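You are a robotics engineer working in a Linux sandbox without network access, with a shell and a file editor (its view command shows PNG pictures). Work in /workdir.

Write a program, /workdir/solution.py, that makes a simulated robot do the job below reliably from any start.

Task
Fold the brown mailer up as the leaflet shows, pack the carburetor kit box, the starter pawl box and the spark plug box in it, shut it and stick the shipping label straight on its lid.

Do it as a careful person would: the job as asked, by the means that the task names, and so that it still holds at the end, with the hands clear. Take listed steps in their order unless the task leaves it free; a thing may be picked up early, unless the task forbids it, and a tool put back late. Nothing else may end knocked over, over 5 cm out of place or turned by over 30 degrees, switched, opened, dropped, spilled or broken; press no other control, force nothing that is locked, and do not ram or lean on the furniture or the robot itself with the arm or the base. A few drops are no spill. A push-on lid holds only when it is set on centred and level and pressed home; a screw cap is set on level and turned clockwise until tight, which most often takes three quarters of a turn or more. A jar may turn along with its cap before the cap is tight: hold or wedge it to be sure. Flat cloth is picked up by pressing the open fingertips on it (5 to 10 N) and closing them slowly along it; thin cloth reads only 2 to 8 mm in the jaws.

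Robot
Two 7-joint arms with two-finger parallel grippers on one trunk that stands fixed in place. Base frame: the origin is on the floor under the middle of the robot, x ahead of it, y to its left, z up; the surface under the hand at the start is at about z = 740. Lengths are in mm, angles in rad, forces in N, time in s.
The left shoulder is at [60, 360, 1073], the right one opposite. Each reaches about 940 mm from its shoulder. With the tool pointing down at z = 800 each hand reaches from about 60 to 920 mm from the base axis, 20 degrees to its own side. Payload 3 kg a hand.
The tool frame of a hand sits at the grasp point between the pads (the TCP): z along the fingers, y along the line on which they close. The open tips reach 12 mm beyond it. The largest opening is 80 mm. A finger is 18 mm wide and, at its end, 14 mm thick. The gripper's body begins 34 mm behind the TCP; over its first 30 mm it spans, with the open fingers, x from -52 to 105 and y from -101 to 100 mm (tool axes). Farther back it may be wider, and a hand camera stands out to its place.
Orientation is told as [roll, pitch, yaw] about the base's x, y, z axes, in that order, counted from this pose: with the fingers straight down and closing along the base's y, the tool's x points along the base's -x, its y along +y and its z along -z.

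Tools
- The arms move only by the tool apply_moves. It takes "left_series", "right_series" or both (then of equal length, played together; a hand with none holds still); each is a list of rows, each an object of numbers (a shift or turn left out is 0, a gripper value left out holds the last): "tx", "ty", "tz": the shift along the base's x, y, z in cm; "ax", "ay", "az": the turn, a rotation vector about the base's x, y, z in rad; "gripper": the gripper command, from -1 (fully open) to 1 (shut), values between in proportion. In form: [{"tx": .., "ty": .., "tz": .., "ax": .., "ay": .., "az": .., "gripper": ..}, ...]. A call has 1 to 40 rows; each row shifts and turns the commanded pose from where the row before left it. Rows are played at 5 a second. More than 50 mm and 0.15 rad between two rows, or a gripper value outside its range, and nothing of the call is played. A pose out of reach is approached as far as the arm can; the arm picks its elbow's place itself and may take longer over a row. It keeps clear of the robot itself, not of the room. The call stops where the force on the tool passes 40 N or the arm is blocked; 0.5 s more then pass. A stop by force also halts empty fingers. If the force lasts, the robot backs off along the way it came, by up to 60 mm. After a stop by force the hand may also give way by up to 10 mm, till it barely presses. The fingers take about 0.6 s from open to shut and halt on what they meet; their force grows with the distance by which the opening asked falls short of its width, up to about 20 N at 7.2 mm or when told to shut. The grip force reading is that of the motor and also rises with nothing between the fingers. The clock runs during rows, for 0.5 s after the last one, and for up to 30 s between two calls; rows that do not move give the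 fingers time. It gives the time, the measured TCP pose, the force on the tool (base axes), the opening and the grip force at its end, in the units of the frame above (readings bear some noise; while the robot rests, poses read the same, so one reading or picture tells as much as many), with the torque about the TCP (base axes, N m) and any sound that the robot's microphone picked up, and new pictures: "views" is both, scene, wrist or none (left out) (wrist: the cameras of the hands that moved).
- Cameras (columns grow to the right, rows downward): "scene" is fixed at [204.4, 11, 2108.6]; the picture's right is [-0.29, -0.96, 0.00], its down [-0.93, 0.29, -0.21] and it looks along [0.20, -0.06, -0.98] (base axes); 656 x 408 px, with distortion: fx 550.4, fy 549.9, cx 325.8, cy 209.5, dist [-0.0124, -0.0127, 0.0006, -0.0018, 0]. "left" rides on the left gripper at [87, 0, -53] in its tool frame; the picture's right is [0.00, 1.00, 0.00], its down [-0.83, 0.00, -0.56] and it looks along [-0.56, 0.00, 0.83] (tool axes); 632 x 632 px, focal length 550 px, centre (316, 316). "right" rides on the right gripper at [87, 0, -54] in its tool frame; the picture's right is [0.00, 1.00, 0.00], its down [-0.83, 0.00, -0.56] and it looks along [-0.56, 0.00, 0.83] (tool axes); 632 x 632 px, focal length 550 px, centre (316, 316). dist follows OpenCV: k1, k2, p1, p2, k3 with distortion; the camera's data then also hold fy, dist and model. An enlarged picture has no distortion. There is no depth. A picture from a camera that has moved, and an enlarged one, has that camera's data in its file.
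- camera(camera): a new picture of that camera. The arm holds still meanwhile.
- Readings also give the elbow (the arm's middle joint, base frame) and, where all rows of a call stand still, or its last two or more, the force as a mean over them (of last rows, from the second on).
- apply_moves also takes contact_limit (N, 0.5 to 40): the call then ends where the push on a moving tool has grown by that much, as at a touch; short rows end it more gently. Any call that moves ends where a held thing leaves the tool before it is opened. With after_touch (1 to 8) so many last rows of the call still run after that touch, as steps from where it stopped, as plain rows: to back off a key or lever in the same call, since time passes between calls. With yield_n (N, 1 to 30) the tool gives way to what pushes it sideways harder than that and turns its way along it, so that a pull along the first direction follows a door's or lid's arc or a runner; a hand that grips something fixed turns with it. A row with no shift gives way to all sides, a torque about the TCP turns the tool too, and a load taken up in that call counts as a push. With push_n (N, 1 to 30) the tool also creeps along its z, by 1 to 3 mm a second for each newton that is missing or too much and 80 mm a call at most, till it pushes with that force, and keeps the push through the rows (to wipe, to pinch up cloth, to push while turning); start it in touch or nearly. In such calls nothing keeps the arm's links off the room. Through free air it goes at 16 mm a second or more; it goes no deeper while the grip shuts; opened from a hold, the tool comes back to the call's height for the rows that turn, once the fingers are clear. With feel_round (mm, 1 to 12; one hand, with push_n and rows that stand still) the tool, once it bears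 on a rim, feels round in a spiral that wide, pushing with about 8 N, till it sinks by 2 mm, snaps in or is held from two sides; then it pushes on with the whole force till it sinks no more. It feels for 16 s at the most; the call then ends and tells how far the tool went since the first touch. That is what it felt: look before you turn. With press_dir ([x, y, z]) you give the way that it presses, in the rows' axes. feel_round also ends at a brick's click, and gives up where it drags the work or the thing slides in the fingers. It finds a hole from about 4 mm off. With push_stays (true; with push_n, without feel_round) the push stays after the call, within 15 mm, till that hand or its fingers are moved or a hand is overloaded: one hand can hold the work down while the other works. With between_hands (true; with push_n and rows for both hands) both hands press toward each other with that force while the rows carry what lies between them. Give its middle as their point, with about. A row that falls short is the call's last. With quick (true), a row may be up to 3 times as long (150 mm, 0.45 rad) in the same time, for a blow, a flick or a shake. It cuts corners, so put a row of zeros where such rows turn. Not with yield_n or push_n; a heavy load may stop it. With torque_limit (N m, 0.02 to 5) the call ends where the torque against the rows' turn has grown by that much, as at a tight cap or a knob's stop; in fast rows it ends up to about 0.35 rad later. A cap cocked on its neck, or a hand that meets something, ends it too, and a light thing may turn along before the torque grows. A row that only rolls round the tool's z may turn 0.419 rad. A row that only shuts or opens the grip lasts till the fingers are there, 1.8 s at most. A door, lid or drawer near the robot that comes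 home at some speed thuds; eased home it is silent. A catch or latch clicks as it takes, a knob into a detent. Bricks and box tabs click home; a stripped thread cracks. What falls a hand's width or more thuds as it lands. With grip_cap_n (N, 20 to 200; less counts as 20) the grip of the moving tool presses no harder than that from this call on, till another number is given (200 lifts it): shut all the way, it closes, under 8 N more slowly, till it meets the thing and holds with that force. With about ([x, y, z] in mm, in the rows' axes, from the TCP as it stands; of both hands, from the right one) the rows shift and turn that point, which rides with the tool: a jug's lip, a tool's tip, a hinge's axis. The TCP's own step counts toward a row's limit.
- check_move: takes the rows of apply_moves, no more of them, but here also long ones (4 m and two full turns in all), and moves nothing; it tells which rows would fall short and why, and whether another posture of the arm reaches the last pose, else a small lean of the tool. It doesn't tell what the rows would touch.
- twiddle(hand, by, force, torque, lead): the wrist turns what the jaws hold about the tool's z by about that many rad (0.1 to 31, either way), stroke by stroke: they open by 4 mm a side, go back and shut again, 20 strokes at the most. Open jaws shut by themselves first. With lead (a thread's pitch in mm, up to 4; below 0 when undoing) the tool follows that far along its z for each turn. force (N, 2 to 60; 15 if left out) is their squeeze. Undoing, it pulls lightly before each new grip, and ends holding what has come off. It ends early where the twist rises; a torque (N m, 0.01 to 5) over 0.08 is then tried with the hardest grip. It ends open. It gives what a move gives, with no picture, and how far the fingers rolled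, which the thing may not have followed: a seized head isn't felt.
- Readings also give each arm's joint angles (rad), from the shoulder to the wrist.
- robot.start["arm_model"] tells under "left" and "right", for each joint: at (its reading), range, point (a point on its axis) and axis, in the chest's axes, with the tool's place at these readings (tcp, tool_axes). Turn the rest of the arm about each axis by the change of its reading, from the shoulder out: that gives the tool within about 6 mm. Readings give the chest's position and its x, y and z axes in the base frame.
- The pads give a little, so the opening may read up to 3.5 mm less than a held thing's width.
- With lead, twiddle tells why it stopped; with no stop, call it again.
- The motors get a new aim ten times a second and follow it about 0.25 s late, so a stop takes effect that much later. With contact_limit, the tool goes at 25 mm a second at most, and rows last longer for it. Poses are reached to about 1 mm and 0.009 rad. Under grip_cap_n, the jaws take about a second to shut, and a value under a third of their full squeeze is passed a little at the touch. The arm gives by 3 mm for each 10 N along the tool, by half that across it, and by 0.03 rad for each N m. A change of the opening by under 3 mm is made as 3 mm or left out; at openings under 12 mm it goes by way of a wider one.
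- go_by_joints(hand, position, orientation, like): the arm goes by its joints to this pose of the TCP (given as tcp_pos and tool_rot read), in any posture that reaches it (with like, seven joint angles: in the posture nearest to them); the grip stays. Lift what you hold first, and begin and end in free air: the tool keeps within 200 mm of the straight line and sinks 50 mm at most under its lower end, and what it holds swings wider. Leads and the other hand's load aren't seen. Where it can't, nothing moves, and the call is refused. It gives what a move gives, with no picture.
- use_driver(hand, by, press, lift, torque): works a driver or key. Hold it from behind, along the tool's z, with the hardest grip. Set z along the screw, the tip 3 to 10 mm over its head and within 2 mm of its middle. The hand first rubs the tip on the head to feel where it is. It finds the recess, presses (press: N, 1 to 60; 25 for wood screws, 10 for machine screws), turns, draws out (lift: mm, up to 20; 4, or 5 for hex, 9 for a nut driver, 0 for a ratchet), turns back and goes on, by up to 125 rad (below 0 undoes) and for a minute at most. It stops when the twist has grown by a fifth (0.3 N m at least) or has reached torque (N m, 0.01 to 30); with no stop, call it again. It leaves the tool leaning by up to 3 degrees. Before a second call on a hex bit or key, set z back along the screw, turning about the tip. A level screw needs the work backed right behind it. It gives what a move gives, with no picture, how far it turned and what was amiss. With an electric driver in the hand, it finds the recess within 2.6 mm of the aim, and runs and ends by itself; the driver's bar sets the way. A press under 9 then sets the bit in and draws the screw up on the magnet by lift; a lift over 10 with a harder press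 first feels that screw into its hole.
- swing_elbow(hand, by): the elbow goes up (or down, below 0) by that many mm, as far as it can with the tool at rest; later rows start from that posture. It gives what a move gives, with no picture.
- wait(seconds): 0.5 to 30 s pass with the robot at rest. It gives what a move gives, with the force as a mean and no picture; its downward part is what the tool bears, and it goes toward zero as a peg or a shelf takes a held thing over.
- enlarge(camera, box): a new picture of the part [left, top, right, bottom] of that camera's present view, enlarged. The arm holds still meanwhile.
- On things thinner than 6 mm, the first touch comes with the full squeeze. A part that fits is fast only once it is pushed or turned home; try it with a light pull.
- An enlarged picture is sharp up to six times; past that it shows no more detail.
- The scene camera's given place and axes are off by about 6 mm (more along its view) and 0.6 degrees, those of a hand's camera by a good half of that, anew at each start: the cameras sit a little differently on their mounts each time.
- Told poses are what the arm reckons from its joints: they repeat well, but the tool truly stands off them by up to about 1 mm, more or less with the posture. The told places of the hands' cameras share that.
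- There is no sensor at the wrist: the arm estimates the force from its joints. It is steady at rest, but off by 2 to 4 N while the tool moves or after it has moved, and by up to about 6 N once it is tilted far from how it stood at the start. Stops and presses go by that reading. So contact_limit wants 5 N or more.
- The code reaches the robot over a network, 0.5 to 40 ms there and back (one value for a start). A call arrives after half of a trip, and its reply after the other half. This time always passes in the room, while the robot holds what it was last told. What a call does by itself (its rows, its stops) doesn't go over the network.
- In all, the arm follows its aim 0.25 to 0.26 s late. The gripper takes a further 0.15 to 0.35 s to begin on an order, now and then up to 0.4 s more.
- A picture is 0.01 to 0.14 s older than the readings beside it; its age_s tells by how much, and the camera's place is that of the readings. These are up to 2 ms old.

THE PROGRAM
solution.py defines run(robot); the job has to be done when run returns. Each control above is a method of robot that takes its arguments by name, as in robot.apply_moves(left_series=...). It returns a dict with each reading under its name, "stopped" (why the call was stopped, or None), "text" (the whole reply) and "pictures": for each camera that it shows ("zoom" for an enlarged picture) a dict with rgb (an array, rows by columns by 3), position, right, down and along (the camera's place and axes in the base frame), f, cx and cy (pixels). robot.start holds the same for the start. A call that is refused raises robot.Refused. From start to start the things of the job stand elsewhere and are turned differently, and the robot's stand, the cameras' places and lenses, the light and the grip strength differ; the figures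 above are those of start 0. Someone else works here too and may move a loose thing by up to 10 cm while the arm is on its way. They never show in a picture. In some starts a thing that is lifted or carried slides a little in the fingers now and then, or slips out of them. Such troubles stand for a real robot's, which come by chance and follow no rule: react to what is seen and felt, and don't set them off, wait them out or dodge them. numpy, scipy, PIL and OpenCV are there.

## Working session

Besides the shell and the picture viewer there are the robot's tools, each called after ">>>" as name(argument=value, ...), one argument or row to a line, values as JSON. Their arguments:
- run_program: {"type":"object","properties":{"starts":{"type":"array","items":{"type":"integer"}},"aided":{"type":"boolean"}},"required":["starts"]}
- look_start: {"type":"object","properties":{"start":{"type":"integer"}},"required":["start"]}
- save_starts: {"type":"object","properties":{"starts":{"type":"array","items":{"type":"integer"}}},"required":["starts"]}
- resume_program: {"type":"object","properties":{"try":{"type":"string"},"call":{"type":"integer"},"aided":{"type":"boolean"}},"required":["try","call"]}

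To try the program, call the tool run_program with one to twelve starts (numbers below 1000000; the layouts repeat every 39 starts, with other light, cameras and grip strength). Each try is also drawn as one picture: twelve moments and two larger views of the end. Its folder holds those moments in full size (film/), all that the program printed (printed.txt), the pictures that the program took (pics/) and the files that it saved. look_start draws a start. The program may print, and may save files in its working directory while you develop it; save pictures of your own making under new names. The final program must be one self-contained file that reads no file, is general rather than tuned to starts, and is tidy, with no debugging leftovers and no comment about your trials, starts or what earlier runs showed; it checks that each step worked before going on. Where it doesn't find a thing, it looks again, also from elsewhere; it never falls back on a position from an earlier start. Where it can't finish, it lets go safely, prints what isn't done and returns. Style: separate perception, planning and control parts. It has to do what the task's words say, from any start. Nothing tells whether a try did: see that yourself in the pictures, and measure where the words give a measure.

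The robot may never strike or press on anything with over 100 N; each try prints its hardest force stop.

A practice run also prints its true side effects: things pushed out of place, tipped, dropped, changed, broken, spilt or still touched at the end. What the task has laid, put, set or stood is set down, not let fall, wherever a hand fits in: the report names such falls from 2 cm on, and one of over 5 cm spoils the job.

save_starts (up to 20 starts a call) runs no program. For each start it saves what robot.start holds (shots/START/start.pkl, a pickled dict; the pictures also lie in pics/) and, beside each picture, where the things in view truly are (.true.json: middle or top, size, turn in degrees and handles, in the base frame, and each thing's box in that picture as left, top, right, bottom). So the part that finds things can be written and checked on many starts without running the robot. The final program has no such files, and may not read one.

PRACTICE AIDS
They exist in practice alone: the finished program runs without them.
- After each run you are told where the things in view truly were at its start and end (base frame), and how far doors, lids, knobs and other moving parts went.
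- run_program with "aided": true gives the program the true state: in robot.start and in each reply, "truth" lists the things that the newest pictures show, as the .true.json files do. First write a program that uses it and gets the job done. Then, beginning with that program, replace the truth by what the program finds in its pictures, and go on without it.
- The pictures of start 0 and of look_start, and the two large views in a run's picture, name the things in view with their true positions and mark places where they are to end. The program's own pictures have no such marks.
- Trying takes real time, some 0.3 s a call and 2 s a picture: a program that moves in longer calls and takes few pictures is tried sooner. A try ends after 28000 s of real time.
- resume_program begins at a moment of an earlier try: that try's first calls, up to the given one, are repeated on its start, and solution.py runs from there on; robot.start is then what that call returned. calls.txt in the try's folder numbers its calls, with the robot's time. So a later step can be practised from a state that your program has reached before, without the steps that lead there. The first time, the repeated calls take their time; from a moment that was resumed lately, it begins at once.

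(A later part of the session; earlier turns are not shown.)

```bash
cd /workdir; sed -n 330,590p src/30_planning.py
```

```text
def under_front_wall(frame, angle):
    """The free edge of the front wall rides on the sides of the fingers."""
    return behind(frame, -1, WALL_CREASE + 64.1 * cos(angle), 64.1 * sin(angle), np.interp(angle, (0, 18), (28, 33)),
                  np.interp(angle, (0, 52), (13, 9)))


def on_wall(frame, end, angle):
    """The fingertips push on the outside of a wall."""
    lean = np.interp(angle, (55, 120), (35, 44)) if end < 0 else np.interp(angle, (125, 145), (40, 38))
    off = CARD / 2 + max(0, 18 * sin(lean + angle - 180))
    return behind(frame, end, WALL_CREASE + 56 * cos(angle) + off * sin(angle),
                  CARD / 2 + 56 * sin(angle) - off * cos(angle), lean)


FAR_PINCH = 126                          # so far across, a hand takes the other half of the front wall


def wall_pinch(frame, width, roll=0, height=36):
    """The fingers round the front wall; `roll` tips the mailer about its side crease under this hand."""
    return frame.pose(SIDE_CREASE - 33 * cos(roll) + height * sin(roll), -WALL_CREASE - height * sin(5),
                      33 * sin(roll) + height * cos(roll), 90, (17 + roll, -5), width)


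def tipping_blank(frame, pinch, angle):
    """The right hand's pinch with the blank tipped onto its far right corner."""
    pivot, turn = frame.point(142, 219), rotation(frame.way(-0.55, 0.83), angle)
    return Pose.from_axes("right", pivot + turn @ (pinch.p - pivot), turn @ pinch.axes, pinch.width)


def scoop(frame, u, height):
    """The outer pad of the open left hand, slanted like a shovel, beside the tuck flap."""
    return frame.pose(u, 277, height, 180, (38, 0), 80, (0, 40, TIP))


def scoop_swing(frame, angle):
    """The pad carries the tuck flap round the back crease, and gets behind it on the way."""
    radius = np.interp(angle, (10, 55, 75, 105), (211, 213, 204, 199))
    u = np.interp(angle, (55, 80), (82, 62))
    sideways = np.interp(angle, (11, 25, 60, 90), (38, 48, 48, 25))
    return leanest("left", lambda away: frame.pose(
        u, WALL_CREASE + radius * cos(angle), CARD / 2 + radius * sin(angle), 180, (sideways, away), 80,
        (-9, 40, TIP - np.interp(angle, (11, 25, 60, 90), (28, 25, 25, 12)))), np.interp(angle, (25, 60), (0, 32)))


def behind_flap(frame, angle):
    return leanest("left", lambda lean: behind(frame, 1, WALL_CREASE + 212 * cos(angle), 212 * sin(angle), lean), 35)


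def way_behind_lid(frame, wall):
    """Down beside the tuck flap of the half-raised lid, and under it toward the back wall."""
    edge = WALL_CREASE + (WALL + LID + FLAP) * cos(wall)
    stops = ((10, 12, 128, 22), (84, 12, 115, 22), (84, 12, 32, 22), (20, 8, 30, 22), (0, -32, 30, 35))
    return [leanest("left", functools.partial(behind, frame.moved(aside), 1, edge + beyond, height), lean)
            for aside, beyond, height, lean in stops]


# ---- the ears


def on_ear(frame, end, wall, angle, gap=0):
    """A finger on the outside of an ear, for the angles of its wall and of the ear itself."""
    up, inward = vec(0, end * cos(wall), sin(wall)), vec(0, -end * sin(wall), cos(wall))
    along, outside = cos(angle) * X + sin(angle) * inward, sin(angle) * X - cos(angle) * inward
    touch = (vec(EAR_CREASE, end * WALL_CREASE, CARD / 2) + (34 - 38 * cos(wall) * sin(angle)) * up
             + np.interp(angle, (90, 130), (41, 47)) * along + (CARD / 2 + gap) * outside)
    if end < 0:
        turn = np.interp(angle, (60, 150), (0, -18))
        half = FINGER * abs(sin(angle - turn)) + 9 * abs(cos(angle - turn))
        return frame.pose(*(touch + half * outside)[:2], 35, turn)
    lean, swing = np.interp(angle, (0, 30, 60, 100, 150), (30, 19, 11, 9, 14)), np.clip(angle, 0, 90)
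    return frame.pose(*(touch - (touch[2] - 35) * np.radians(lean) * along)[:2], 35, 90 - swing,
                      lean * vec(cos(swing), -sin(swing)), 80, (np.interp(angle, (85, 100), (0, -9)), -40, TIP))


def strip_holder(frame, height):
    return frame.pose(185, 0, height, 90, (18, 0), 80)


def on_ear_top(frame, wall, above=0):
    """A fingertip on the top edge of a folded back ear, for the angle of the back wall."""
    return frame.pose(96.5, WALL_CREASE + 60.3 * cos(wall) - 33 * sin(wall) + 3,
                      CARD / 2 + 60.3 * sin(wall) + 33 * cos(wall) + above, 0, (0, -8), 80, (0, 46.6, TIP))


# ---- the side walls


def under_strip(frame, u, height):
    return frame.pose(u, 0, height, 0, (20, 0), 36, (0, 18 + FINGER, TIP - 16))


def on_side(frame, outer, top, inner, radius, lean, width=None, sink=0):
    """The inner finger on the inner wall, `radius` from its crease, for the strip's three angles.

    Without a width, the other finger backs the outer wall.
    """
    def way(angle):
        return vec(cos(angle), sin(angle))

    slope = outer + top + inner
    crease = vec(SIDE_CREASE, CARD / 2) + 65 * way(outer) + 6.5 * way(outer + top)
    if slope < 90 - lean:
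        touch, face, up = crease + 61.8 * way(slope), FINGER, 61.8 - radius
    else:
        touch, face, up = crease + radius * way(slope) + CARD / 2 * way(slope - 90), FINGER * (slope < 180 - lean), 0
    if width is None:
        width = (101.9 + touch[1] * cos(outer) - touch[0]) / cos(lean)
    return frame.pose(touch[0], 0, touch[1] - sink, 0, (lean, 0), width, (0, width / 2 + face, TIP - up))


# arguments of on_side
SIDE_RAISING = ((35, 8, 7, 46, 20, 36), (45, 13, 12, 46, 20, 36))
SIDE_CREASING = ((60, 15, 15, 44, 18, 36), (80, 20, 15, 42, 12, 36), (60, 13, 12, 44, 18, 36),
                 (40, 9, 9, 46, 20, 36), (32, 6, 6, 46, 20, 36))
SIDE_OVER_EARS = ((60, 20, 15, 44, 20, 42), (75, 30, 15, 42, 22, 49), (85, 44, 14, 40, 24, 49),
                  (88, 57, 15, 40, 24, 49), (89.5, 64, 16, 40, 24))
SIDE_DOWN = ((89.5, 80, 16, 40, 24), (89.5, 90, 26, 40, 19), (89.5, 94, 38, 40, 13), (89.5, 95, 52, 40, 6),
             (89.5, 94, 65, 41, 0))


def squeezing(frame, height, width):
    """The hand leans inward, so that the closing finger lifts the inner wall's tabs over the base."""
    return frame.pose(107, 0, height, 0, (-14, 0), width, (0, -width / 2, TIP))


def round_side(frame, height, width):
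    """The fingers round a doubled side wall."""
    return frame.pose(100.9 - max(width, 9.3) / 2, 0, height, width=width)


# ---- the lid


def lid_hands(mailer):
    """The hand that works the lid, which must not be cramped, and the one that holds the rim."""
    return HANDS if np.hypot(mailer.x - 60, mailer.y - 360) > 490 else HANDS[::-1]


class Lid:
    """The lid's hinge, its way up from there, its inward normal and its flap's crease."""

    def __init__(self, wall, slope):
        self.wall, self.slope = wall, slope
        self.hinge = vec(0, WALL_CREASE + WALL * cos(wall), CARD / 2 + WALL * sin(wall))
        self.up, self.inward = vec(0, cos(slope), sin(slope)), vec(0, -sin(slope), cos(slope))
        self.crease = self.hinge + LID * self.up

    @classmethod
    def of(cls, mailer):
        return cls(mailer.folds["back wall"], mailer.folds["back wall"] + mailer.folds["lid"])

    def at(self, slope):
        return Lid(self.wall, slope)


def flap_pinch(frame, outward, lid, flap, radius, width):
    """The fingers round the tuck flap, `radius` from its crease, with the hand slanted `outward`."""
    way = vec(0, cos(lid.slope + flap), sin(lid.slope + flap))
    return frame.aimed(lid.crease + radius * way + 45 * X, -way * cos(outward) - X * sin(outward),
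                       (0, -way[2], way[1]), width)


def on_wing(frame, lid, angle, back=0):
    """A finger on the outside of a lid wing."""
    def ways(angle):
        return cos(angle) * X + sin(angle) * lid.inward, sin(angle) * X - cos(angle) * lid.inward

    (along, outside), (hand_along, hand_outside) = ways(angle), ways(np.clip(angle, 0, 90))
    lean = np.interp(angle, (0, 90, 150), (18, 28, 52))
    fingers = -cos(lean) * lid.up - sin(lean) * hand_along
    touch = (lid.hinge + WING_CREASE * X + 72 * lid.up + np.interp(angle, (90, 130), (41, 46)) * along
             + CARD / 2 * outside)
    return frame.aimed(touch - back * fingers, fingers, -hand_outside, 30,
                       (np.interp(angle, (85, 100), (0, -9)), -15, TIP))


def rim_holder(frame, height):
    return frame.pose(96, -25, height, 90, (38, 0), 40, (-9, 0, TIP))


def peg(frame, lid, flap, loose=0, back=0):
    """One fingertip on the tuck flap and one on the lid, which keeps the flap folded."""
    def pose(rake):
        spread = 180 - flap - rake
        way = vec(0, cos(lid.slope + flap), sin(lid.slope + flap))
        fingers = vec(0, cos(lid.slope + 180 - rake), sin(lid.slope + 180 - rake))
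        width = 34 * sin(spread) + max(0, 34 * cos(spread)) * np.tan(np.radians(rake)) + 3.4 + loose
        touch = lid.crease + 34 * way + CARD / 2 * vec(0, way[2], -way[1]) + 15 * X
        touch -= (back + max(0, -FINGER * np.tan(np.radians(90 - spread)))) * fingers
        return frame.aimed(touch, fingers, (0, fingers[2], -fingers[1]), width, (0, width / 2, TIP))

    best = np.interp(lid.slope, (55, 90, 120, 160), (0, 18, 33, 38))
    return leanest(frame.hand, lambda spare: pose(best - 15 + spare), 15)


def on_lid(frame, v, height, lean=0, width=56):
    """The back fingertip on the lid."""
    return frame.pose(15, v, height, 90, (0, -lean), width, (0, -width / 2, TIP))


# ---- the label


NIP_REACH = 37                           # the held label's middle lies this far beyond the fingertips
LABEL_SAG = 12                           # and its far end hangs down this far
LABEL_SHOWN, LABEL_LAID = (-7, 125), (-35, 14)           # v and height of the fingertips over the lid
LABEL_PINNED = 38                        # v at which the left hand holds its far end down


class Nip(NamedTuple):
    """How the right hand holds the label: its lean to the free end, and its skew and offset in the pads' plane."""

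    lean: float
    skew: float
    offset: tuple = (0, 0)

    def label_at(self, frame, v, height):
        """The middle and the axes of the label when it is nipped at a place in a frame."""
        axes = frame.axes @ rotation(X, self.lean - 90)
        return frame.point(0, v, height) + NIP_REACH * axes[:, 1], axes

    def pose(self, frame, v, height, width=0):
        """The pose that goes with `label_at`; the lower pad stays where it is as the hand opens."""
        tilt = rotation(X, self.lean - 90)
        return frame.aimed(vec(0, v, height) - tilt[:, :2] @ self.offset, tilt @ rotation(Z, self.skew) @ Y,
                           -tilt[:, 2], width, (0, width / 2, TIP))

    def slid(self, across, along, turn):
        """The nip after the label is seen to have slid in it."""
        beyond = vec(0, NIP_REACH)
        offset = rotation(Z, -turn)[:2, :2] @ (beyond + self.offset + (across, along)) - beyond
        return Nip(self.lean, self.skew - turn, offset)


def plan_nip(arm, label):
    """The way of holding the label that keeps the arm's joints well within their ranges."""
    def merit(nip):
        joints = arm.posture(nip.pose(label, -40, -13), 45)
        raised = nip.pose(label, -20, 120)
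        return (min(arm.ease(joints, nip.pose(label, -40, -13)), arm.ease(arm.reach(joints, raised), raised), 0.22)
                - abs(nip.lean - 45) / 200 - abs(nip.skew) / 250)

    return max((Nip(lean, skew) for lean in (45, 38) for skew in (0, -20, 20)), key=merit)


def label_place(mailer):
    """Where the leaflet shows the label on the lid."""
    return Frame(mailer.frame.point(20, 2), mailer.yaw, height=TABLE + RIM + 1)


def dabbing(place, v, height, lean=33):
    """The lower edge of the left fingertips over the label, leaning away from the right hand."""
    return place.of("left").pose(0, v, height, 180, (0, lean), 28, (9, 0, TIP))
```

```bash
cd /workdir; ls runs | tail -14; for s in 130 150; do echo == $s; awk '/--- 9 /,/--- 11 /' runs/083_start$s/log.txt | cut -c1-230; done; grep -c click runs/083_*/log.txt; grep -h click runs/083_*/log.txt | sed 's/^#[0-9]* [0-9]*s //' | sort | uniq -c
```

```text
081_start87
082_start87
083_start120
083_start121
083_start125
083_start130
083_start131
083_start132
083_start134
083_start139
083_start146
083_start147
083_start148
083_start150
== 130
#203 353s --- 9 roll the left side in
#210 359s true 464.7 13.3 -90.5 front=85 back=68 lid=-25 Rfe=88 Rbe=86 Lfe=89 Lbe=88 | miss [ 0.6 -0.3  0.1] {'Lfe': -3}
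#215 364s true 466.3 12.5 -91.1 front=85 back=68 lid=-25 Rfe=88 Rbe=86 Lfe=89 Lbe=88 | miss [ 0.6 -0.6 -0.2] {'Lfe': -4}
#229 389s true 468.0 11.7 -90.5 front=86 back=91 lid=-25 Rfe=88 Rbe=89 Lfe=89 Lbe=88 Louter=40 | miss [ 1. -0. -0.] {'Lfe': -4}
#233 403s ['lock_side:2191'] STOP stopped in row 9 (left hand): the held thing left the tool; the commanded pose is now the measured one
#236 408s ['lock_side:2201'] heard: click, click
#243 420s true 469.0 11.3 -90.6 front=86 back=85 lid=-25 Rfe=86 Rbe=86 Lfe=85 Lbe=90 Louter=90 Ltop=89 Linner=90 | miss [ 1.1 -0.2  0.1] {}
#243 420s --- 10 roll the right side in
#251 430s true 468.8 11.0 -90.6 front=88 back=89 lid=-23 Rfe=85 Rbe=88 Lfe=90 Lbe=90 Louter=90 Ltop=89 Linner=90 | miss [0.8 0.  0.1] {'Lfe': -4}
#256 435s true 469.7 11.5 -90.0 front=88 back=88 lid=-25 Rfe=88 Rbe=88 Lfe=90 Lbe=90 Louter=90 Ltop=89 Linner=90 | miss [1.2 0.3 0.3] {'Rfe': -3, 'Lfe': -4}
#262 454s ['lock_side:2191'] STOP stopped in row 10 (right hand): the held thing left the tool; the commanded pose is now the measured one
#264 456s ['lock_side:2193'] heard: click, click
#272 471s ['lock_side:2202'] STOP stopped in row 3 (right hand): the force on the tool passed its limit at 40 N (the readings are from after the stop); the commanded pose is now the me
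#272 471s FAILED stopped in row 3 (right hand): the force on the tool passed its limit at 40 N (the readings are from after the stop); the commanded pose is now the measured one
#302 526s true 466.0 10.7 -90.0 front=87 back=90 lid=-23 Rfe=90 Rbe=90 Router=90 Rtop=89 Rinner=90 Lfe=90 Lbe=90 Louter=90 Ltop=89 Linner=90 | miss [ 0.6  0.  -0.2] {'Rfe': -5, 'Rtop': 6, 'Lfe': -4}
#302 526s --- 10 roll the right side in
#302 526s --- 11 pack the carburetor kit box
== 150
#202 344s --- 9 roll the left side in
#209 352s true 405.3 1.3 -90.0 front=85 back=66 lid=-26 Rfe=89 Rbe=87 Lfe=88 Lbe=89 | miss [ 0.8  1.1 -0.2] {'Lfe': 3}
#214 357s true 406.3 0.5 -90.6 front=85 back=66 lid=-26 Rfe=89 Rbe=87 Lfe=88 Lbe=89 | miss [ 1.6  0.6 -0.3] {'Lfe': 3}
#228 381s true 406.0 0.7 -90.5 front=87 back=91 lid=-26 Rfe=89 Rbe=90 Lfe=91 Lbe=88 Louter=39 | miss [ 2.1  0.7 -0. ] {}
#232 395s ['lock_side:2191'] STOP stopped in row 11 (left hand): the held thing left the tool; the commanded pose is now the measured one
#235 400s ['lock_side:2201'] heard: click, click
#242 413s true 408.0 2.0 -90.4 front=87 back=85 lid=-25 Rfe=88 Rbe=87 Lfe=91 Lbe=90 Louter=90 Ltop=87 Linner=93 | miss [ 1.6  0.4 -0. ] {}
#242 413s --- 10 roll the right side in
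#250 422s true 408.3 2.0 -90.5 front=88 back=88 lid=-25 Rfe=88 Rbe=87 Lfe=90 Lbe=90 Louter=90 Ltop=87 Linner=93 | miss [0.9 0.4 0.1] {}
#255 427s true 409.3 2.5 -90.0 front=88 back=88 lid=-27 Rfe=88 Rbe=87 Lfe=90 Lbe=90 Louter=90 Ltop=87 Linner=93 | miss [2.5 1.3 0. ] {}
#261 445s ['lock_side:2191'] STOP stopped in row 10 (right hand): the held thing left the tool; the commanded pose is now the measured one
#263 448s ['lock_side:2193'] heard: click, click
#271 463s ['lock_side:2202'] STOP stopped in row 3 (right hand): the force on the tool passed its limit at 40 N (the readings are from after the stop); the commanded pose is now the me
#271 463s FAILED stopped in row 3 (right hand): the force on the tool passed its limit at 40 N (the readings are from after the stop); the commanded pose is now the measured one
#304 523s true 406.0 2.7 -89.5 front=88 back=89 lid=-26 Rfe=88 Rbe=90 Router=90 Rtop=88 Rinner=91 Lfe=91 Lbe=90 Louter=90 Ltop=87 Linner=93 | miss [ 1.9  0.4 -0.2] {'Rtop': -11, 'Rinner': -14}
#304 523s --- 10 roll the right side in
#312 534s true 406.3 2.5 -89.5 front=90 back=90 lid=-26 Rfe=88 Rbe=87 Router=89 Rtop=88 Rinner=77 Lfe=90 Lbe=90 Louter=90 Ltop=87 Linner=93 | miss [ 1.   0.3 -0.2] {'Rtop': -11}
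#317 539s true 408.3 3.3 -88.9 front=90 back=90 lid=-25 Rfe=90 Rbe=87 Router=90 Rtop=88 Rinner=91 Lfe=90 Lbe=89 Louter=90 Ltop=87 Linner=93 | miss [ 2.4  0.9 -0. ] {'back': 3, 'Rtop': -11, 'Rinner': -14}
#341 588s true 405.0 3.7 -88.9 front=89 back=85 lid=-25 Rfe=88 Rbe=90 Router=90 Rtop=90 Rinner=90 Lfe=90 Lbe=90 Louter=90 Ltop=87 Linner=93 | miss [ 1.8  0.6 -0.2] {'Rtop': -17, 'Rinner': -17}
#341 588s FAILED the inner wall has not locked
#353 598s true 405.0 3.7 -88.9 front=92 back=90 lid=-27 Rfe=88 Rbe=90 Router=90 Rtop=90 Rinner=90 Lfe=91 Lbe=90 Louter=90 Ltop=87 Linner=92 | miss [ 1.8  0.5 -0.3] {'Rtop': -23, 'Rinner': -25}
#353 598s --- 10 roll the right side in
#361 608s true 405.3 3.5 -88.9 front=89 back=90 lid=-25 Rfe=88 Rbe=87 Router=89 Rtop=90 Rinner=65 Lfe=90 Lbe=90 Louter=90 Ltop=87 Linner=93 | miss [ 1.1  0.5 -0.3] {'Rtop': -24}
#366 614s true 407.7 4.7 -88.3 front=89 back=90 lid=-25 Rfe=90 Rbe=87 Router=90 Rtop=90 Rinner=90 Lfe=90 Lbe=89 Louter=90 Ltop=87 Linner=93 | miss [ 2.4  0.9 -0.2] {'Rtop': -23, 'Rinner': -25}
#390 663s true 404.0 4.0 -88.2 front=89 back=85 lid=-25 Rfe=88 Rbe=87 Router=90 Rtop=90 Rinner=89 Lfe=90 Lbe=90 Louter=90 Ltop=86 Linner=93 | miss [ 2.   0.5 -0.3] {}
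#390 663s --- 11 pack the carburetor kit box
runs/083_start120/log.txt:2
runs/083_start121/log.txt:2
runs/083_start125/log.txt:2
runs/083_start130/log.txt:2
runs/083_start131/log.txt:2
runs/083_start132/log.txt:2
runs/083_start134/log.txt:2
runs/083_start139/log.txt:2
runs/083_start146/log.txt:2
runs/083_start147/log.txt:2
runs/083_start148/log.txt:2
runs/083_start150/log.txt:2
      4 ['lock_side:2193'] heard: click, click
     11 ['lock_side:2201'] heard: click, click
      9 ['lock_side:2202'] heard: click, click
```

```bash
cd /workdir; cat dev/dry2.py; cat /tmp/tm.py
```

```text
"""kinematic dry run: python3 dev/dry2.py layouts [from to]"""
import sys,pickle,json,types,collections,numpy as np
sys.path.insert(0,'/workdir')
src=''.join(open(f).read() for f in sorted(__import__('glob').glob('/workdir/src/[1-5]*.py')))
S=types.ModuleType('sol');exec(compile(src,'sol','exec'),S.__dict__);globals().update({k:v for k,v in S.__dict__.items() if k[0]!='_'})
np.set_printoptions(precision=1,suppress=True,linewidth=200)
EDGE={k:round(v/50)*50+3 for k,v in json.load(open('/workdir/tools/edges.json')).items()};END=json.load(open('/workdir/tools/ends.json'))
def parts(w):
    P={'body':((-20,-102,-108),(20,102,-34)),'cam':((72,-20,-83),(108,20,-50)),'stalk':((20,-10,-95),(72,10,-70)),'blk':((-52,-17,-84),(-20,17,-46)),'l7':((-42,-42,-260),(42,42,-108)),
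       'f+':((-9,w/2,-8),(9,w/2+13.3,12.2)),'f-':((-9,-w/2-13.3,-8),(9,-w/2,12.2)),'u+':((-10,w/2+2,-34),(10,w/2+23,-14)),'u-':((-10,-w/2-23,-34),(10,-w/2-2,-14))}
    return list(P),np.array([v[0] for v in P.values()],float),np.array([v[1] for v in P.values()],float)
def cloud(lo,hi,d=14): return np.stack(np.meshgrid(*[np.linspace(a,b,int((b-a)/d)+2) for a,b in zip(lo,hi)]),-1).reshape(-1,3)
def boxd(pts,lo,hi):
    q=np.maximum(lo[:,None]-pts,pts-hi[:,None]);return np.linalg.norm(np.maximum(q,0),axis=2)+np.minimum(q.max(2),0)
PC={k:(lambda g,p:g[polygon_distance(*g.T,p.outline)<1])(cloud(p.outline.min(0).tolist()+[0],p.outline.max(0).tolist()+[0],12)[::2,:2],p) for k,p in PANELS.items()}
def links(K,q):
    c,C,P,Ax=K.forward(q);a=Ax[5]*K.side
    L=[(P[3],P[3]*.45+P[4]*.55,62),(P[3]*.45+P[4]*.55+a*45,P[4]+a*70,45),(P[4],P[4]+a*60,52),(P[4],c-C[:,2]*215,50),(c-C[:,2]*155,c-C[:,2]*245,48)]
    return np.concatenate([np.c_[np.linspace(a,b,6),[r]*6] for a,b,r in L])
class Fake:
    class Refused(Exception):pass
    def __init__(s,n):
        st=pickle.load(open(f'/workdir/shots/{n}/start.pkl','rb'));st.update(text='',stopped=None);s.lay=n;s.start=st;s.s=dict(st);s.t=0;s.n=0;s.last={}
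        s.K={h:Kinematics(st['arm_model'][h],h,vec(*st['chest position'])) for h in HANDS};s.q={h:vec(*st[h+'_joint angles']) for h in HANDS}
        s.K['left'].low[1]=s.K['right'].low[1]=-1.73
        s.P={h:(vec(*st[h+'_tcp_pos']),Rotation.from_euler('xyz',st[h+'_tool_rot']).as_matrix()@FINGERS_DOWN) for h in HANDS}
        s.T={}
        for c in('scene','left','right'):s.T.update({t['name']:t for t in json.load(open(f'/workdir/shots/{n}/pics/000_{c}.true.json'))['things']})
        s.edge=EDGE[str(n)];s.end=END[str(n)];t=s.T['shipping label'];s.label=Frame(t['centre'],t['yaw'],height=815)
        s.feeder=cloud((-60,-28,-75),(60,92,0),15)@s.label.axes.T+s.label.origin;s.worst={};s.card=None
        s.leaf=np.array([(s.edge+490+z*.3,y,740+z) for y in range(-250,251,25) for z in range(0,266,22)])
    def where(s):
        f=sys._getframe(2);L=[]
        while f:
            if f.f_code.co_filename=='sol' and isinstance(f.f_locals.get('self'),Workplace):L.append(f'{f.f_code.co_name}:{f.f_lineno-L0}')
            f=f.f_back
        return f'{s.step}.'+'<'.join(L[:2])
    def note(s,k,v,lim):
        if v<lim:k=(s.at,k);s.worst[k]=min(s.worst.get(k,1e9),v)
    def check(s,P,q,moving,free):
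        J=s.job
        if J.mailer and s.card is not J.mailer:
            s.card=J.mailer;pl=J.mailer.placements();s.pts=np.concatenate([PC[k]@R[:,:2].T+t for k,(R,t) in pl.items()]);s.names=[k for k in pl for _ in PC[k]]
        Kk={h:links(s.K[h],q[h]) for h in HANDS};H={h:parts(s.s[h+'_grip_width']) for h in HANDS}
        a,b=Kk.values();s.note('arms',(np.linalg.norm(a[:,None,:3]-b[:,:3],axis=2)-a[:,3:]-b[:,3]).min(),20)
        for h in HANDS:
            o=OTHER[h];N,lo,hi=H[h];loc=lambda X_:(X_-P[h][0])@P[h][1]
            d=boxd(loc(Kk[o][:,:3]),lo[:4],hi[:4])-Kk[o][:,3];s.note(h[0]+' hand/arm',d.min(),25)
            if h not in moving:continue
            m=np.minimum(q[h]-s.K[h].low,s.K[h].high-q[h]);s.note(f'{h[0]} j{m.argmin()+1}',m.min()*100,10);s.note(h[0]+' j2neg',q[h][1]*100,0)
            if np.linalg.norm(P[h][0]-P[o][0])<330:
                pts=np.concatenate([cloud(l,u,22) for l,u in zip(*H[o][1:])])@P[o][1].T+P[o][0];d=boxd(loc(pts),lo,hi).min(1);s.note(f'{h[0]} {N[d.argmin()]}/hand',d.min(),15)
            V=np.array([list(itertools.product(*zip(l,u))) for l,u in zip(lo,hi)])@P[h][1].T+P[h][0];z=np.where(V[...,0]>s.edge,V[...,2],999).min(1)[:9 if free else 5];s.note(f'{h[0]} {N[z.argmin()]}/table',z.min()-740,6)
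            if h=='left':s.note('ELBOW/wall',s.end-25-Kk[h][0,1],10);s.note('HAND/wall',s.end+45-max(V[...,1].max(),(Kk[h][12:,1]+Kk[h][12:,3]+20).max()),20)
            s.note(h[0]+' cramp',np.linalg.norm(P[h][0]-207*P[h][1][:,2]-(60,-360*SIDE[h],1073))-300,15)
            s.note(h[0]+' arm/table',(Kk[h][:,2]-Kk[h][:,3]).min()-740,20)
            for name,pts,k,lim in(('feeder',s.feeder,9 if 'label' not in s.at else 5,10),('leaflet',s.leaf,9,10)):
                d=boxd(loc(pts),lo[:k],hi[:k]).min(1);s.note(f'{h[0]} {N[d.argmin()]}/{name}',d.min(),lim)
            if s.card and (free or '-c' in sys.argv):
                k=9 if free else 5;d=boxd(loc(s.pts),lo[:k],hi[:k]);i,j=np.unravel_index(d.argmin(),d.shape);s.note(f'{h[0]} {N[i]}/{s.names[j]}',d.min(),10 if free else 3)
                d=np.linalg.norm(Kk[h][:,None,:3]-s.pts[::3],axis=2)-Kk[h][:,3:];s.note(f'{h[0]} arm/card',d.min(),5)
            for n,B in J.boxes.items():
                if np.linalg.norm(P[h][0][:2]-B[:2])<200 and not('pick_box' in s.at or 'pack' in s.at or 'park' in s.at):
                    d=boxd(loc(B.corners),lo,hi).min(1);s.note(f'{h[0]} {N[d.argmin()]}/box',d.min(),10)
    def reply(s):
        for h in HANDS:s.s.update({h+'_tcp_pos':s.P[h][0].tolist(),h+'_tool_rot':Rotation.from_matrix(s.P[h][1]@FINGERS_DOWN).as_euler('xyz').tolist(),h+'_joint angles':s.q[h].tolist()})
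        if '-v' in sys.argv and FROM<=s.step:print(s.at,*[f"{h[0]} {s.P[h][0].round()} q{np.array2string(s.q[h],precision=2)} e{s.K[h].forward(s.q[h])[2][3,1]:.0f} sw{s.K[h].swivel(s.q[h]):.0f}" for h in HANDS if s.last.get(h) is not s.q[h]]);s.last=dict(s.q)
        s.last=dict(s.q);s.n+=1;return dict(s.s)
    def solve(s,h,q):
        p,R=s.P[h];pose=types.SimpleNamespace(p=p,axes=R);q=np.clip(s.K[h].reach(q,pose,3),s.K[h].low,s.K[h].high);e=np.linalg.norm(s.K[h].forward(q)[0]-p);s.note(h[0]+' reach',-e,-2.5);return q
    def apply_moves(s,left_series=None,right_series=None,**kw):
        R={h:r for h,r in(('left',left_series),('right',right_series)) if r};s.at=s.where();n=len(next(iter(R.values())));s.t+=n*.2+.5;assert n<=40
        for i in range(n):
            moved=False
            for h,rows in R.items():
                r=rows[i];d=vec(r['tx'],r['ty'],r['tz'])*10;a=vec(r['ax'],r['ay'],r['az']);assert np.linalg.norm(d)<=50 and np.linalg.norm(a)<=.15,(s.at,d,a)
                s.P[h]=(s.P[h][0]+d,Rotation.from_rotvec(a).as_matrix()@s.P[h][1]);s.s[h+'_grip_width']=round(40*(1-r['gripper']),1)
                if abs(np.r_[d,a]).max()>1e-6:s.q[h]=s.solve(h,s.q[h]);moved=True
                s.s[h+'_wrist_force']=[0,0,kw.get('push_n',0)]
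            if moved and (i%2 or i==n-1):s.check(s.P,s.q,R,False)
        return s.reply()
    def go_by_joints(s,hand,position,orientation,like):
        h=hand;s.at=s.where()+'T';q0=s.q[h];s.P[h]=(vec(*position),Rotation.from_euler('xyz',orientation).as_matrix()@FINGERS_DOWN);s.q[h]=s.solve(h,vec(*like));D=abs(s.q[h]-q0).max();s.t+=.6+D*1.4;s.s[h+'_wrist_force']=[0,0,0]
        for t in np.linspace(0,1,int(D/.12)+2)[1:]:
            q=q0+(s.q[h]-q0)*t;s.check({**s.P,h:s.K[h].forward(q)[:2]},{**s.q,h:q},[h],True)
        return s.reply()
    def wait(s,seconds):s.t+=seconds;return s.reply()
class Blind:
    def __getattr__(s,k):return lambda *a,**k:None
class Dry(Job):
    def __init__(s,r):
        super().__init__(r);s.r=r;r.job=s;s.eyes=Blind();real=s.arms.width
        def width(h):
            f=sys._getframe(1);n=f.f_code.co_name
            return {'pinch':2.9,'pinch_flap':2.9,'roll_side':9.1,'lock_side':9.1,'pick_label':.4}.get(n) or (f.f_locals['box'].size[1] if 'box' in f.f_locals else real(h))
        s.arms.width=width
        s.arms.hold_down=lambda h,f,rows=12:s.arms.bear(h,f)
    def survey(s):
        T=s.r.T;t=T['brown mailer'];s.mailer=Mailer.flat(*t['centre'][:2],t['yaw']);s.edge=s.r.edge;s.label=s.r.label
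        s.boxes={k:Box(*T[k]['centre'][:2],T[k]['yaw'],BOX_SIZES[k]) if k in T else Box(s.edge+300,480,0,BOX_SIZES[k]) for k in BOX_SIZES}
        for h in HANDS:s.arms.unfold(h,rest_pose(h))
        b=s.mailer;s.mailer=None;s.view_from('left',(650,370),0,300)
        for h in HANDS:
            for t in(0,180):s.view_from(h,place_of(b)[:2],t)
            s.arms.travel(h,rest_pose(h))
        s.mailer=b;s.end=s.arms.kinematics['left'].wall=s.r.end+4
    def look(s,worked=None,*a,**k):s.views=[None];s.mailer=s.mailer.folded(worked or {})
    def search(s,finder,views,hand):
        L=sys._getframe(1).f_locals;return s.boxes[L['name']] if 'name' in L else s.label
    def confirm(s):pass
    def draw_box(s,h,n):b=s.boxes[n];super().draw_box(h,n);print('draw',s.r.lay,s.r.step,n[:5],vec(*b[:3]),vec(*s.boxes[n][:2])-b[:2],round(overreach(h,b,s.edge)),round(crowding(h,b,s.other_boxes(n),s.mailer)))
    def set_down(s,*a):super().set_down(*a);s.done=True
S.find_box=lambda *a:None
S.print_map=lambda *a:None
S.find_print=lambda *a,**k:None if 'offset' in sys._getframe(1).f_locals else vec(0,0,0)
S.box_in_mailer=lambda *a:'box' in sys._getframe(1).f_locals
L0=src[:src.index('ENDS = {')].count('\n')-6
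def one(n):
    r=Fake(n);j=Dry(r);err=''
    for i,(name,f,_) in enumerate(j.steps()[:TO]):
        r.step=i
        try:f()
        except Failed as e:err=f'{name}: {e}';break
        if i<FROM:r.worst={}
    return n,r.worst,err,r.t,r.n,tuple(j.places or ())
a=[x for x in sys.argv[1:] if x[0]!='-'];FROM,TO=(int(a[1]),int(a[2])) if len(a)>1 else (0,99)
if __name__=='__main__':
    import multiprocessing as mp
    A=collections.defaultdict(list)
    for n,w,err,t,c,pl in mp.Pool(2).imap(one,range(39) if a[0]=='all' else map(int,a[0].split(','))):
        if err or a[0]!='all':print(n,f'{t:.0f}s {c} calls',np.array(pl).ravel(),err)
        for k,v in w.items():A[k].append((round(v),n))
    G=collections.defaultdict(list)
    for (at,k),v in A.items():v.sort();G[at].append(f'{k} '+','.join(f'{x}@{n}' for x,n in v[:2])+(f'(x{len(v)})' if len(v)>2 else ''))
    for at,v in sorted(G.items(),key=lambda a:int(a[0].split('.')[0])):print(at,'|',' ; '.join(v[:5]))
import sys,pickle,numpy as np
np.set_printoptions(precision=1,suppress=True,linewidth=250)
r,a,b=sys.argv[1],int(sys.argv[2]),int(sys.argv[3]);D=pickle.load(open(f'/workdir/runs/{r}/dump.pkl','rb'))
keys=sys.argv[4].split(',') if len(sys.argv)>4 else []
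def short(n): return n.replace('left ','L').replace('right ','R').replace(' wall','').replace('wall ','').replace('front ear','fe').replace('back ear','be').replace('lid wing','wg').replace(' flap','')
for t in D['trace']:
    if a<=t['n']<=b and 'left_tcp_pos' in t:
        s=f"#{t['n']} {(t['at'] or [''])[0][:18]}"
        for h in ('left','right'): s+=f" |{h[0].upper() if h in t['hands'] else h[0]} {np.array(t[h+'_tcp_pos']).round(0).astype(int)} F{np.array(t[h+'_wrist_force']).round(0).astype(int)} w{t[h+'_grip_width']}"
        T=t['truth'];m=T.get('brown mailer')
        if m:s+=f" M{np.array(m['centre']).astype(int)}{m['yaw']:.0f}"
        s+=' '+' '.join(f"{short(k)}={v['now']:.0f}" for k,v in sorted(T.items()) if 'now' in v and short(k) in keys)
        print(s,*[x[:28] for x in t['notes']])
```

```bash
cd /workdir; grep -h heard runs/0[6-8]*/log.txt | sed 's/^#[0-9]* [0-9]*s //; s/:[0-9]*//' | sort | uniq -c; python3 /tmp/tm.py 083_start130 260 274 Rtop,Rinner,Router; echo; grep -n "STOP\|FAILED" runs/083_start131/log.txt runs/083_start125/log.txt | cut -c1-170
```

```text
      4 ['go_round'] heard: thud STOP stopped (left hand): the held thing left the tool; the commanded pose is now the measured one
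      1 ['let_go'] heard: thud
      1 ['let_go'] heard: thud, thud
     99 ['lock_side'] heard: click, click
      2 ['pick_box'] heard: crack
      1 ['pick_box'] heard: thud
      1 ['pick_box'] heard: thud STOP stopped in row 5 (left hand): the held thing left the tool; the commanded pose is now the measured one
      1 ['stand_by'] heard: thud
      3 ['stick_label'] heard: thud, thud
      1 ['stick_label'] heard: thud, thud, thud
#260 roll_side:2228 |l [405  82 788] F[-1  1 -3] w2.8 |R [472 -72 819] F[-1 -1  2] w52.3 M[470  13 742]-89 Rinner=10 Router=90 Rtop=68
#261 roll_side:2232 |l [405  80 788] F[ 0 -2 -3] w2.8 |R [473 -78 781] F[0 2 1] w25.8 M[469  11 742]-90 Rinner=60 Router=90 Rtop=99
#262 lock_side:2191 |l [404  80 788] F[-1 -2 -3] w2.8 |R [472 -84 784] F[ 1  2 -1] w13.4 M[469  10 742]-90 Rinner=109 Router=90 Rtop=71 STOP stopped in row 10 (righ
#263 lock_side:2191 |l [404  79 787] F[-2 -3 -3] w2.8 |R [471 -85 784] F[ 2  4 -1] w13.6 M[468   9 742]-90 Rinner=108 Router=90 Rtop=72
#264 lock_side:2193 |l [404  80 787] F[-1 -1 -2] w2.8 |R [472 -84 781] F[-1  1 -1] w9.4 M[469  10 742]-90 Rinner=100 Router=90 Rtop=80 heard: click, click
#265 lock_side:2201 |l [404  80 787] F[ 0 -2 -3] w2.8 |R [472 -84 778] F[-2 -2 20] w9.5 M[469  11 742]-90 Rinner=100 Router=90 Rtop=80
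#266 lock_side:2202 |l [404  80 787] F[-1  0 -2] w2.8 |R [472 -83 774] F[ 0 -2 12] w12.5 M[468  10 741]-90 Rinner=92 Router=90 Rtop=88
#267 lock_side:2205 |l [404  80 787] F[-1  0 -3] w2.8 |R [471 -84 781] F[ 0  0 -1] w9.4 M[470  11 745]-90 Rinner=92 Router=90 Rtop=88
#268 lock_side:2201 |l [404  80 787] F[ 0  0 -1] w2.8 |R [473 -84 777] F[ 2 -1 16] w9.5 M[469  11 741]-90 Rinner=92 Router=90 Rtop=88
#269 lock_side:2202 |l [404  80 787] F[-1 -1 -4] w2.8 |R [472 -82 774] F[ 0 -3 11] w13.4 M[468  11 742]-90 Rinner=89 Router=90 Rtop=90
#270 lock_side:2205 |l [404  80 787] F[-1 -1 -3] w2.8 |R [471 -84 781] F[-1  1 -2] w9.4 M[470  11 745]-90 Rinner=90 Router=90 Rtop=90
#271 lock_side:2201 |l [404  80 787] F[ 0  0 -3] w2.8 |R [473 -84 776] F[ 3 -1 17] w9.5 M[469  11 742]-90 Rinner=90 Router=90 Rtop=90
#272 lock_side:2202 |l [404  80 788] F[-1  0 -3] w2.8 |R [472 -83 774] F[0 1 2] w13.4 M[468  11 742]-90 Rinner=88 Router=90 Rtop=91 STOP stopped in row 3 (right
#273 back_off:1907 |l [404  80 788] F[-2  1 -2] w2.8 |R [472 -84 774] F[ 0  1 12] w9.4 M[468  11 742]-90 Rinner=89 Router=90 Rtop=91
#274 back_off:1907 |l [403  80 789] F[-3  2  2] w2.8 |R [471 -85 778] F[ 1 -1 -5] w9.4 M[468  10 745]-90 Rinner=89 Router=90 Rtop=91

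runs/083_start131/log.txt:4:#63 88s ['pick_box:2036'] heard: thud STOP stopped in row 5 (left hand): the held thing left the tool; the commanded pose is now the measured 
runs/083_start131/log.txt:5:#63 88s FAILED the fingers have lost their hold
runs/083_start131/log.txt:39:#320 517s ['lock_side:2193'] STOP stopped in row 3 (left hand): the held thing left the tool; the commanded pose is now the measured one
runs/083_start131/log.txt:45:#349 568s ['lock_side:2193'] STOP stopped in row 3 (right hand): the held thing left the tool; the commanded pose is now the measured one
runs/083_start131/log.txt:70:#538 835s ['tuck_in:2311'] STOP stopped in row 16 (right hand): the force on the tool passed its limit at 40 N (the readings are from after t
runs/083_start131/log.txt:71:#538 835s FAILED stopped in row 16 (right hand): the force on the tool passed its limit at 40 N (the readings are from after the stop); the c
runs/083_start125/log.txt:13:#137 227s ['fold_back_wall:2126'] STOP stopped in row 37 (right hand): the force on the tool passed its limit at 40 N (the readings are from 
runs/083_start125/log.txt:14:#137 227s FAILED stopped in row 37 (right hand): the force on the tool passed its limit at 40 N (the readings are from after the stop); the c
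runs/083_start125/log.txt:36:#314 552s ['lock_side:2191'] STOP stopped in row 11 (left hand): the held thing left the tool; the commanded pose is now the measured one
runs/083_start125/log.txt:42:#347 604s ['lock_side:2191'] STOP stopped in row 9 (right hand): the held thing left the tool; the commanded pose is now the measured one
```

```bash
cd /workdir; python3 /tmp/tm.py 083_start131 520 541 lid,back,tuck,Rwg,Lwg; sed -n 1,120p src/10_geometry.py | grep -n "CREASE\|WALL\|LID\|RIM\|FLAP" | head -40
```

```text
#523 pinch_flap:2250 |L [580   0 946] F[ 0 -1  2] w50.0 |r [ 411 -150  813] F[ 0 -2 17] w39.8 M[437 -39 741]-91 back=90 Lwg=87 lid=-29 Rwg=87 tuck=-0
#524 pinch_flap:2251 |L [580   0 947] F[-1  0  2] w3.1 |r [ 411 -150  813] F[ 0 -2 17] w39.8 M[437 -39 741]-91 back=90 Lwg=87 lid=-30 Rwg=87 tuck=0
#525 fold_flap:2293 |L [543   0 911] F[ 1 -1  4] w3.1 |r [ 411 -150  812] F[ 0 -2 16] w39.8 M[437 -39 741]-91 back=89 Lwg=87 lid=-41 Rwg=87 tuck=110
#526 fold_flap:2295 |l [543   0 911] F[ 1 -1  4] w3.1 |r [ 411 -150  812] F[ 0 -2 16] w39.8 M[437 -39 741]-91 back=89 Lwg=87 lid=-41 Rwg=87 tuck=110
#527 fold_flap:2296 |L [544   1 940] F[-1 -1  0] w3.1 |r [ 411 -150  812] F[ 0 -2 15] w39.8 M[437 -39 741]-91 back=90 Lwg=87 lid=-35 Rwg=87 tuck=69
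#528 fold_flap:2298 |L [513  -7 985] F[ 0 -1  0] w36.0 |r [ 411 -150  812] F[ 0 -2 16] w39.8 M[437 -39 741]-91 back=90 Lwg=87 lid=-28 Rwg=87 tuck=62
#532 tuck_in:2306 |L [514  -7 985] F[ 0 -1  0] w58.8 |r [ 411 -150  812] F[ 0 -2 16] w39.8 M[437 -39 741]-91 back=90 Lwg=87 lid=-28 Rwg=87 tuck=62
#533 tuck_in:2306 |L [526 -18 994] F[ 0  0 -1] w58.8 |r [ 411 -150  812] F[-1 -3 16] w39.8 M[437 -39 741]-91 back=90 Lwg=87 lid=-28 Rwg=87 tuck=62
#534 tuck_in:2306 |L [ 538  -28 1004] F[0 0 0] w58.8 |r [ 410 -150  812] F[-1 -2 16] w39.8 M[437 -39 741]-91 back=90 Lwg=87 lid=-28 Rwg=87 tuck=62
#535 tuck_in:2306 |L [602 -29 976] F[0 0 0] w58.8 |r [ 410 -150  812] F[ 0 -3 16] w39.8 M[437 -39 741]-91 back=90 Lwg=87 lid=-28 Rwg=87 tuck=62
#536 tuck_in:2306 |L [588 -28 956] F[0 0 0] w58.8 |r [ 410 -150  812] F[ 0 -2 16] w39.8 M[437 -39 741]-91 back=90 Lwg=87 lid=-28 Rwg=87 tuck=62
#537 tuck_in:2309 |L [514 -27 922] F[ 1 -2  4] w37.4 |r [ 410 -150  812] F[ 0 -3 16] w39.8 M[437 -39 741]-91 back=91 Lwg=87 lid=-12 Rwg=87 tuck=114
#538 tuck_in:2311 |L [426 -24 880] F[-1  1  4] w41.5 |r [ 410 -150  812] F[0 0 0] w39.8 M[436 -37 741]-91 Lwg=88 lid=37 Rwg=87 tuck=118 STOP stopped in row 16 (righ
#539 back_off:1907 |L [514 -27 920] F[-1  0  3] w37.7 |r [ 411 -150  812] F[0 0 1] w39.8 M[478 -37 741]-94 Lwg=87 lid=10 Rwg=87 tuck=98
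#540 back_off:1907 |L [589 -29 954] F[-1  0 -1] w59.2 |r [ 411 -150  812] F[-1  1  0] w39.8 M[479 -37 741]-94 back=90 Lwg=87 lid=10 Rwg=87 tuck=70
#541 let_go:1886 |l [589 -29 954] F[0 0 0] w59.2 |R [ 410 -150  812] F[-1  1  0] w63.9 M[479 -37 741]-94 back=90 Lwg=87 lid=10 Rwg=87 tuck=70
```

```bash
cd /workdir; python3 /tmp/tm.py 083_start125 126 140 lid,back,tuck,front; for s in 120 121 130 131 132 134 139 146 147 148 150; do python3 /tmp/tm.py 083_start$s 60 260 lid,back | grep "fold_back_wall" | sed -n 2,3p; done
```

```text
#126 press:1812 |l [733  53 836] F[-1  0  1] w79.9 |R [431  33 774] F[-1  1  3] w0.0 M[460  13 753]-91 back=2 front=84 lid=2 tuck=0
#127 press:1813 |l [733  53 836] F[-1  0  0] w79.9 |R [432  33 761] F[ 2 -1  8] w0.0 M[460  13 749]-91 back=6 front=84 lid=4 tuck=0
#128 press:1813 |l [733  53 836] F[-2  0  0] w79.9 |R [432  33 759] F[ 1 -2 13] w0.0 M[461  13 744]-91 back=10 front=84 lid=8 tuck=0
#129 press:1813 |l [733  53 836] F[-1  0  0] w79.9 |R [432  33 758] F[ 1 -1 16] w0.0 M[461  13 742]-91 back=13 front=84 lid=10 tuck=1
#130 raise_lid:2108 |L [539  36 955] F[0 3 0] w79.9 |r [432  33 757] F[ 1  0 16] w0.0 M[461  13 741]-91 back=86 front=84 lid=9 tuck=1
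#131 raise_lid:2109 |l [539  36 955] F[0 3 1] w79.9 |r [432  33 757] F[ 1 -1 17] w0.0 M[461  13 741]-91 back=86 front=84 lid=9 tuck=1
#132 raise_lid:2110 |L [709  42 878] F[-2 -1 -1] w14.2 |r [432  33 757] F[ 1 -1 16] w0.0 M[461  13 741]-91 back=42 front=84 lid=1 tuck=1
#136 fold_back_wall:212 |L [686  40 778] F[-2  0  0] w14.2 |r [432  33 757] F[ 1 -1 17] w0.0 M[461  13 741]-91 back=43 front=84 lid=1 tuck=1
#137 fold_back_wall:212 |L [514  44 798] F[-2  0  0] w14.2 |r [432  33 758] F[0 0 2] w0.0 M[417   9 742]-87 back=77 front=83 lid=1 STOP stopped in row 37 (righ
#138 back_off:1907 |L [687  42 777] F[-2  0 -1] w14.2 |r [432  33 757] F[0 0 1] w0.0 M[417   9 742]-87 back=46 front=83 lid=1 tuck=-1
#139 back_off:1907 |L [711  41 877] F[-2  1  0] w14.2 |r [432  34 758] F[0 1 2] w0.0 M[417   9 741]-87 back=46 front=83 lid=1 tuck=-1
#140 let_go:1886 |L [710  42 876] F[-1  1  1] w38.0 |r [432  33 758] F[0 1 2] w0.0 M[417   9 741]-87 back=46 front=83 lid=1 tuck=-1
#121 fold_back_wall:212 |L [498  22 787] F[5 0 8] w14.0 |r [430  10 757] F[ 0 -2 21] w0.0 M[459 -10 741]-91 back=133 lid=-39
#122 fold_back_wall:212 |L [494  22 783] F[ 4  0 15] w14.0 |r [430  10 757] F[-1 -3 21] w0.0 M[459 -10 741]-91 back=139 lid=-46
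#120 fold_back_wall:212 |L [497  78 785] F[6 3 7] w13.8 |r [432  70 757] F[ 2 -3 20] w0.0 M[459  49 741]-91 back=136 lid=-42
#121 fold_back_wall:212 |L [495  78 784] F[ 9  3 17] w13.8 |r [432  70 757] F[ 1 -3 20] w0.0 M[459  49 741]-91 back=138 lid=-45
#106 fold_back_wall:212 |L [501  44 787] F[7 0 6] w13.7 |r [434  31 757] F[ 1 -2 23] w0.0 M[463  13 741]-91 back=135 lid=-41
#107 fold_back_wall:212 |L [498  44 784] F[ 8  2 14] w13.7 |r [434  31 757] F[ 0 -2 23] w0.0 M[463  13 741]-91 back=138 lid=-45
#172 fold_back_wall:212 |L [397  22 790] F[ 6 -2  7] w13.6 |r [326  10 757] F[ 0 -2 20] w0.0 M[355  -9 741]-91 back=129 lid=-37
#173 fold_back_wall:212 |L [390  22 783] F[ 8  0 10] w13.6 |r [326  10 757] F[-1 -2 21] w0.0 M[355  -9 741]-91 back=139 lid=-50
#154 fold_back_wall:212 |L [500  24 787] F[ 6 -1  9] w14.4 |r [432  12 757] F[ 1 -2 20] w0.0 M[462  -7 741]-91 back=134 lid=-40
#155 fold_back_wall:212 |L [497  25 784] F[ 6  2 13] w14.4 |r [432  12 757] F[ 1 -2 20] w0.0 M[462  -7 741]-91 back=139 lid=-46
#134 fold_back_wall:212 |L [444  31 787] F[ 5  2 11] w14.1 |r [375  20 756] F[ 0 -2 20] w0.0 M[406   1 741]-90 back=133 lid=-42
#135 fold_back_wall:212 |L [440  31 783] F[ 4  3 17] w14.1 |r [375  20 756] F[ 0 -3 21] w0.0 M[406   1 741]-90 back=139 lid=-49
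#129 fold_back_wall:212 |L [467 -20 786] F[ 6  5 10] w13.9 |r [397 -31 757] F[ 0 -3 21] w0.0 M[427 -50 741]-91 back=133 lid=-40
#130 fold_back_wall:212 |L [463 -20 783] F[ 7  5 13] w13.9 |r [397 -31 757] F[ 0 -3 21] w0.0 M[427 -50 741]-91 back=139 lid=-47
#119 fold_back_wall:212 |L [466  27 788] F[1 0 8] w14.6 |r [399  17 757] F[ 3 -2 23] w0.0 M[428  -2 741]-91 back=133 lid=-40
#120 fold_back_wall:212 |L [462  27 784] F[ 2  0 11] w14.6 |r [399  17 757] F[ 3 -2 23] w0.0 M[428  -2 741]-91 back=138 lid=-47
#119 fold_back_wall:212 |L [443  38 790] F[ 6 -1  6] w13.7 |r [374  28 757] F[ 1 -3 21] w0.0 M[402   8 741]-93 back=132 lid=-41
#120 fold_back_wall:212 |L [436  38 783] F[ 8  0 14] w13.7 |r [374  28 757] F[ 1 -3 22] w0.0 M[402   8 741]-93 back=141 lid=-52
#152 fold_back_wall:212 |L [390  70 786] F[8 1 7] w13.8 |r [320  60 756] F[ 1 -3 21] w0.0 M[350  39 741]-93 back=135 lid=-44
#153 fold_back_wall:212 |L [386  70 783] F[ 7  2 15] w13.8 |r [320  60 756] F[ 1 -3 21] w0.0 M[350  39 741]-93 back=140 lid=-50
#99 fold_back_wall:212 |L [446  32 790] F[7 1 7] w13.9 |r [374  22 757] F[ 1 -3 20] w0.0 M[403   2 741]-90 back=128 lid=-35
#100 fold_back_wall:212 |L [438  32 784] F[ 6  2 14] w13.9 |r [374  22 757] F[ 1 -4 20] w0.0 M[403   2 741]-90 back=139 lid=-48
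```

```bash
cd /workdir; grep -n "^[A-Z_, ]* = " src/10_geometry.py | head -40; sed -n '/^def .*panel/,/^PANELS/p' src/10_geometry.py | head -70
```

```text
26:X, Y, Z = np.eye(3)
27:TABLE = 740.0                            # height of the table top
28:HANDS = ("left", "right")
29:SIDE = {"right": 1, "left": -1}
30:OTHER = {"left": "right", "right": "left"}
31:TIP = 12.2                               # the fingertips lie this far beyond the TCP
32:FINGER = 13.3                            # thickness of a fingertip along the closing line
33:FINGERS_DOWN = np.diag([-1.0, 1.0, -1.0])
170:CARD = 2.8                               # thickness of the board
171:WALL_CREASE = 61.7                       # the front and back creases, from the middle
172:SIDE_CREASE = 99.0
173:EAR_CREASE = 95.3
174:WING_CREASE = 87.5
175:WALL = 64.8                              # height of the walls, crease to crease
176:LID = 119.0
177:FLAP = 58.5
178:RIM = 67.0                               # height of the folded box
206:PANELS = blank_panels()
207:CREASES = tuple(PANELS)[1:]
252:BOX_SIZES = {"carburetor kit box": (75, 50, 17),
279:LABEL = rectangle(-38, 38, -50, 50)      # in the label's own frame
280:FEEDER = rectangle(-60, 60, -28, 92)
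281:FEEDER_TOP = 815.0
282:LEAST_TABLE_END = 540.0                  # a wall stands at the table's left end, which lies at least this far out
283:ELBOW_MARGIN = 60                        # the middle of the elbow keeps this far from there
284:HAND_MARGIN = 125                        # and the fingers this far
def blank_panels():
    flap = [(82.3, 245.5), (82.3, 284), (76.4, 298), (62.3, 304)]
    panels = {
        "base": Panel("", (0, 0), (1, 0), rectangle(-99, 99, -61.7, 61.7)),
        "front wall": Panel("base", (0, -61.7), (-1, 0), rectangle(-95.3, 95.3, -126.3, -61.7)),
        "back wall": Panel("base", (0, 61.7), (1, 0), rectangle(-95.3, 95.3, 61.7, 126.5)),
        "lid": Panel("back wall", (0, 126.5), (1, 0), rectangle(-87.5, 87.5, 126.5, 245.5)),
        "tuck flap": Panel("lid", (0, 245.5), (1, 0), np.r_[flap, np.array(flap[::-1]) * (-1, 1)]),
    }
    ear = np.array([(95.3, 64.5), (152, 64.5), (152, 108), (128, 122), (95.3, 124)])
    wing = [(87.5, 129.5), (101, 133), (115, 142), (127, 155), (142.3, 180), (142.3, 219), (87.5, 239)]
    inner = [(170.5, -58.5), (232.3, -55.7), (235, -44), (235, 44), (232.3, 55.7), (170.5, 58.5)]
    for hand, side in SIDE.items():
        for name, parent, crease, outline in (
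                ("front ear", "front wall", 95.3, ear * (1, -1)),
                ("back ear", "back wall", 95.3, ear),
                ("outer wall", "base", 99, rectangle(99, 164, -62.8, 62.8)),
                ("wall top", f"{hand} outer wall", 164, rectangle(164, 170.5, -60, 60)),
                ("inner wall", f"{hand} wall top", 170.5, inner),
                ("lid wing", "lid", 87.5, wing)):
            panels[f"{hand} {name}"] = Panel(parent, (side * crease, 0), (0, -side),
                                             np.array(outline) * (side, 1))
    return panels


PANELS = blank_panels()
```

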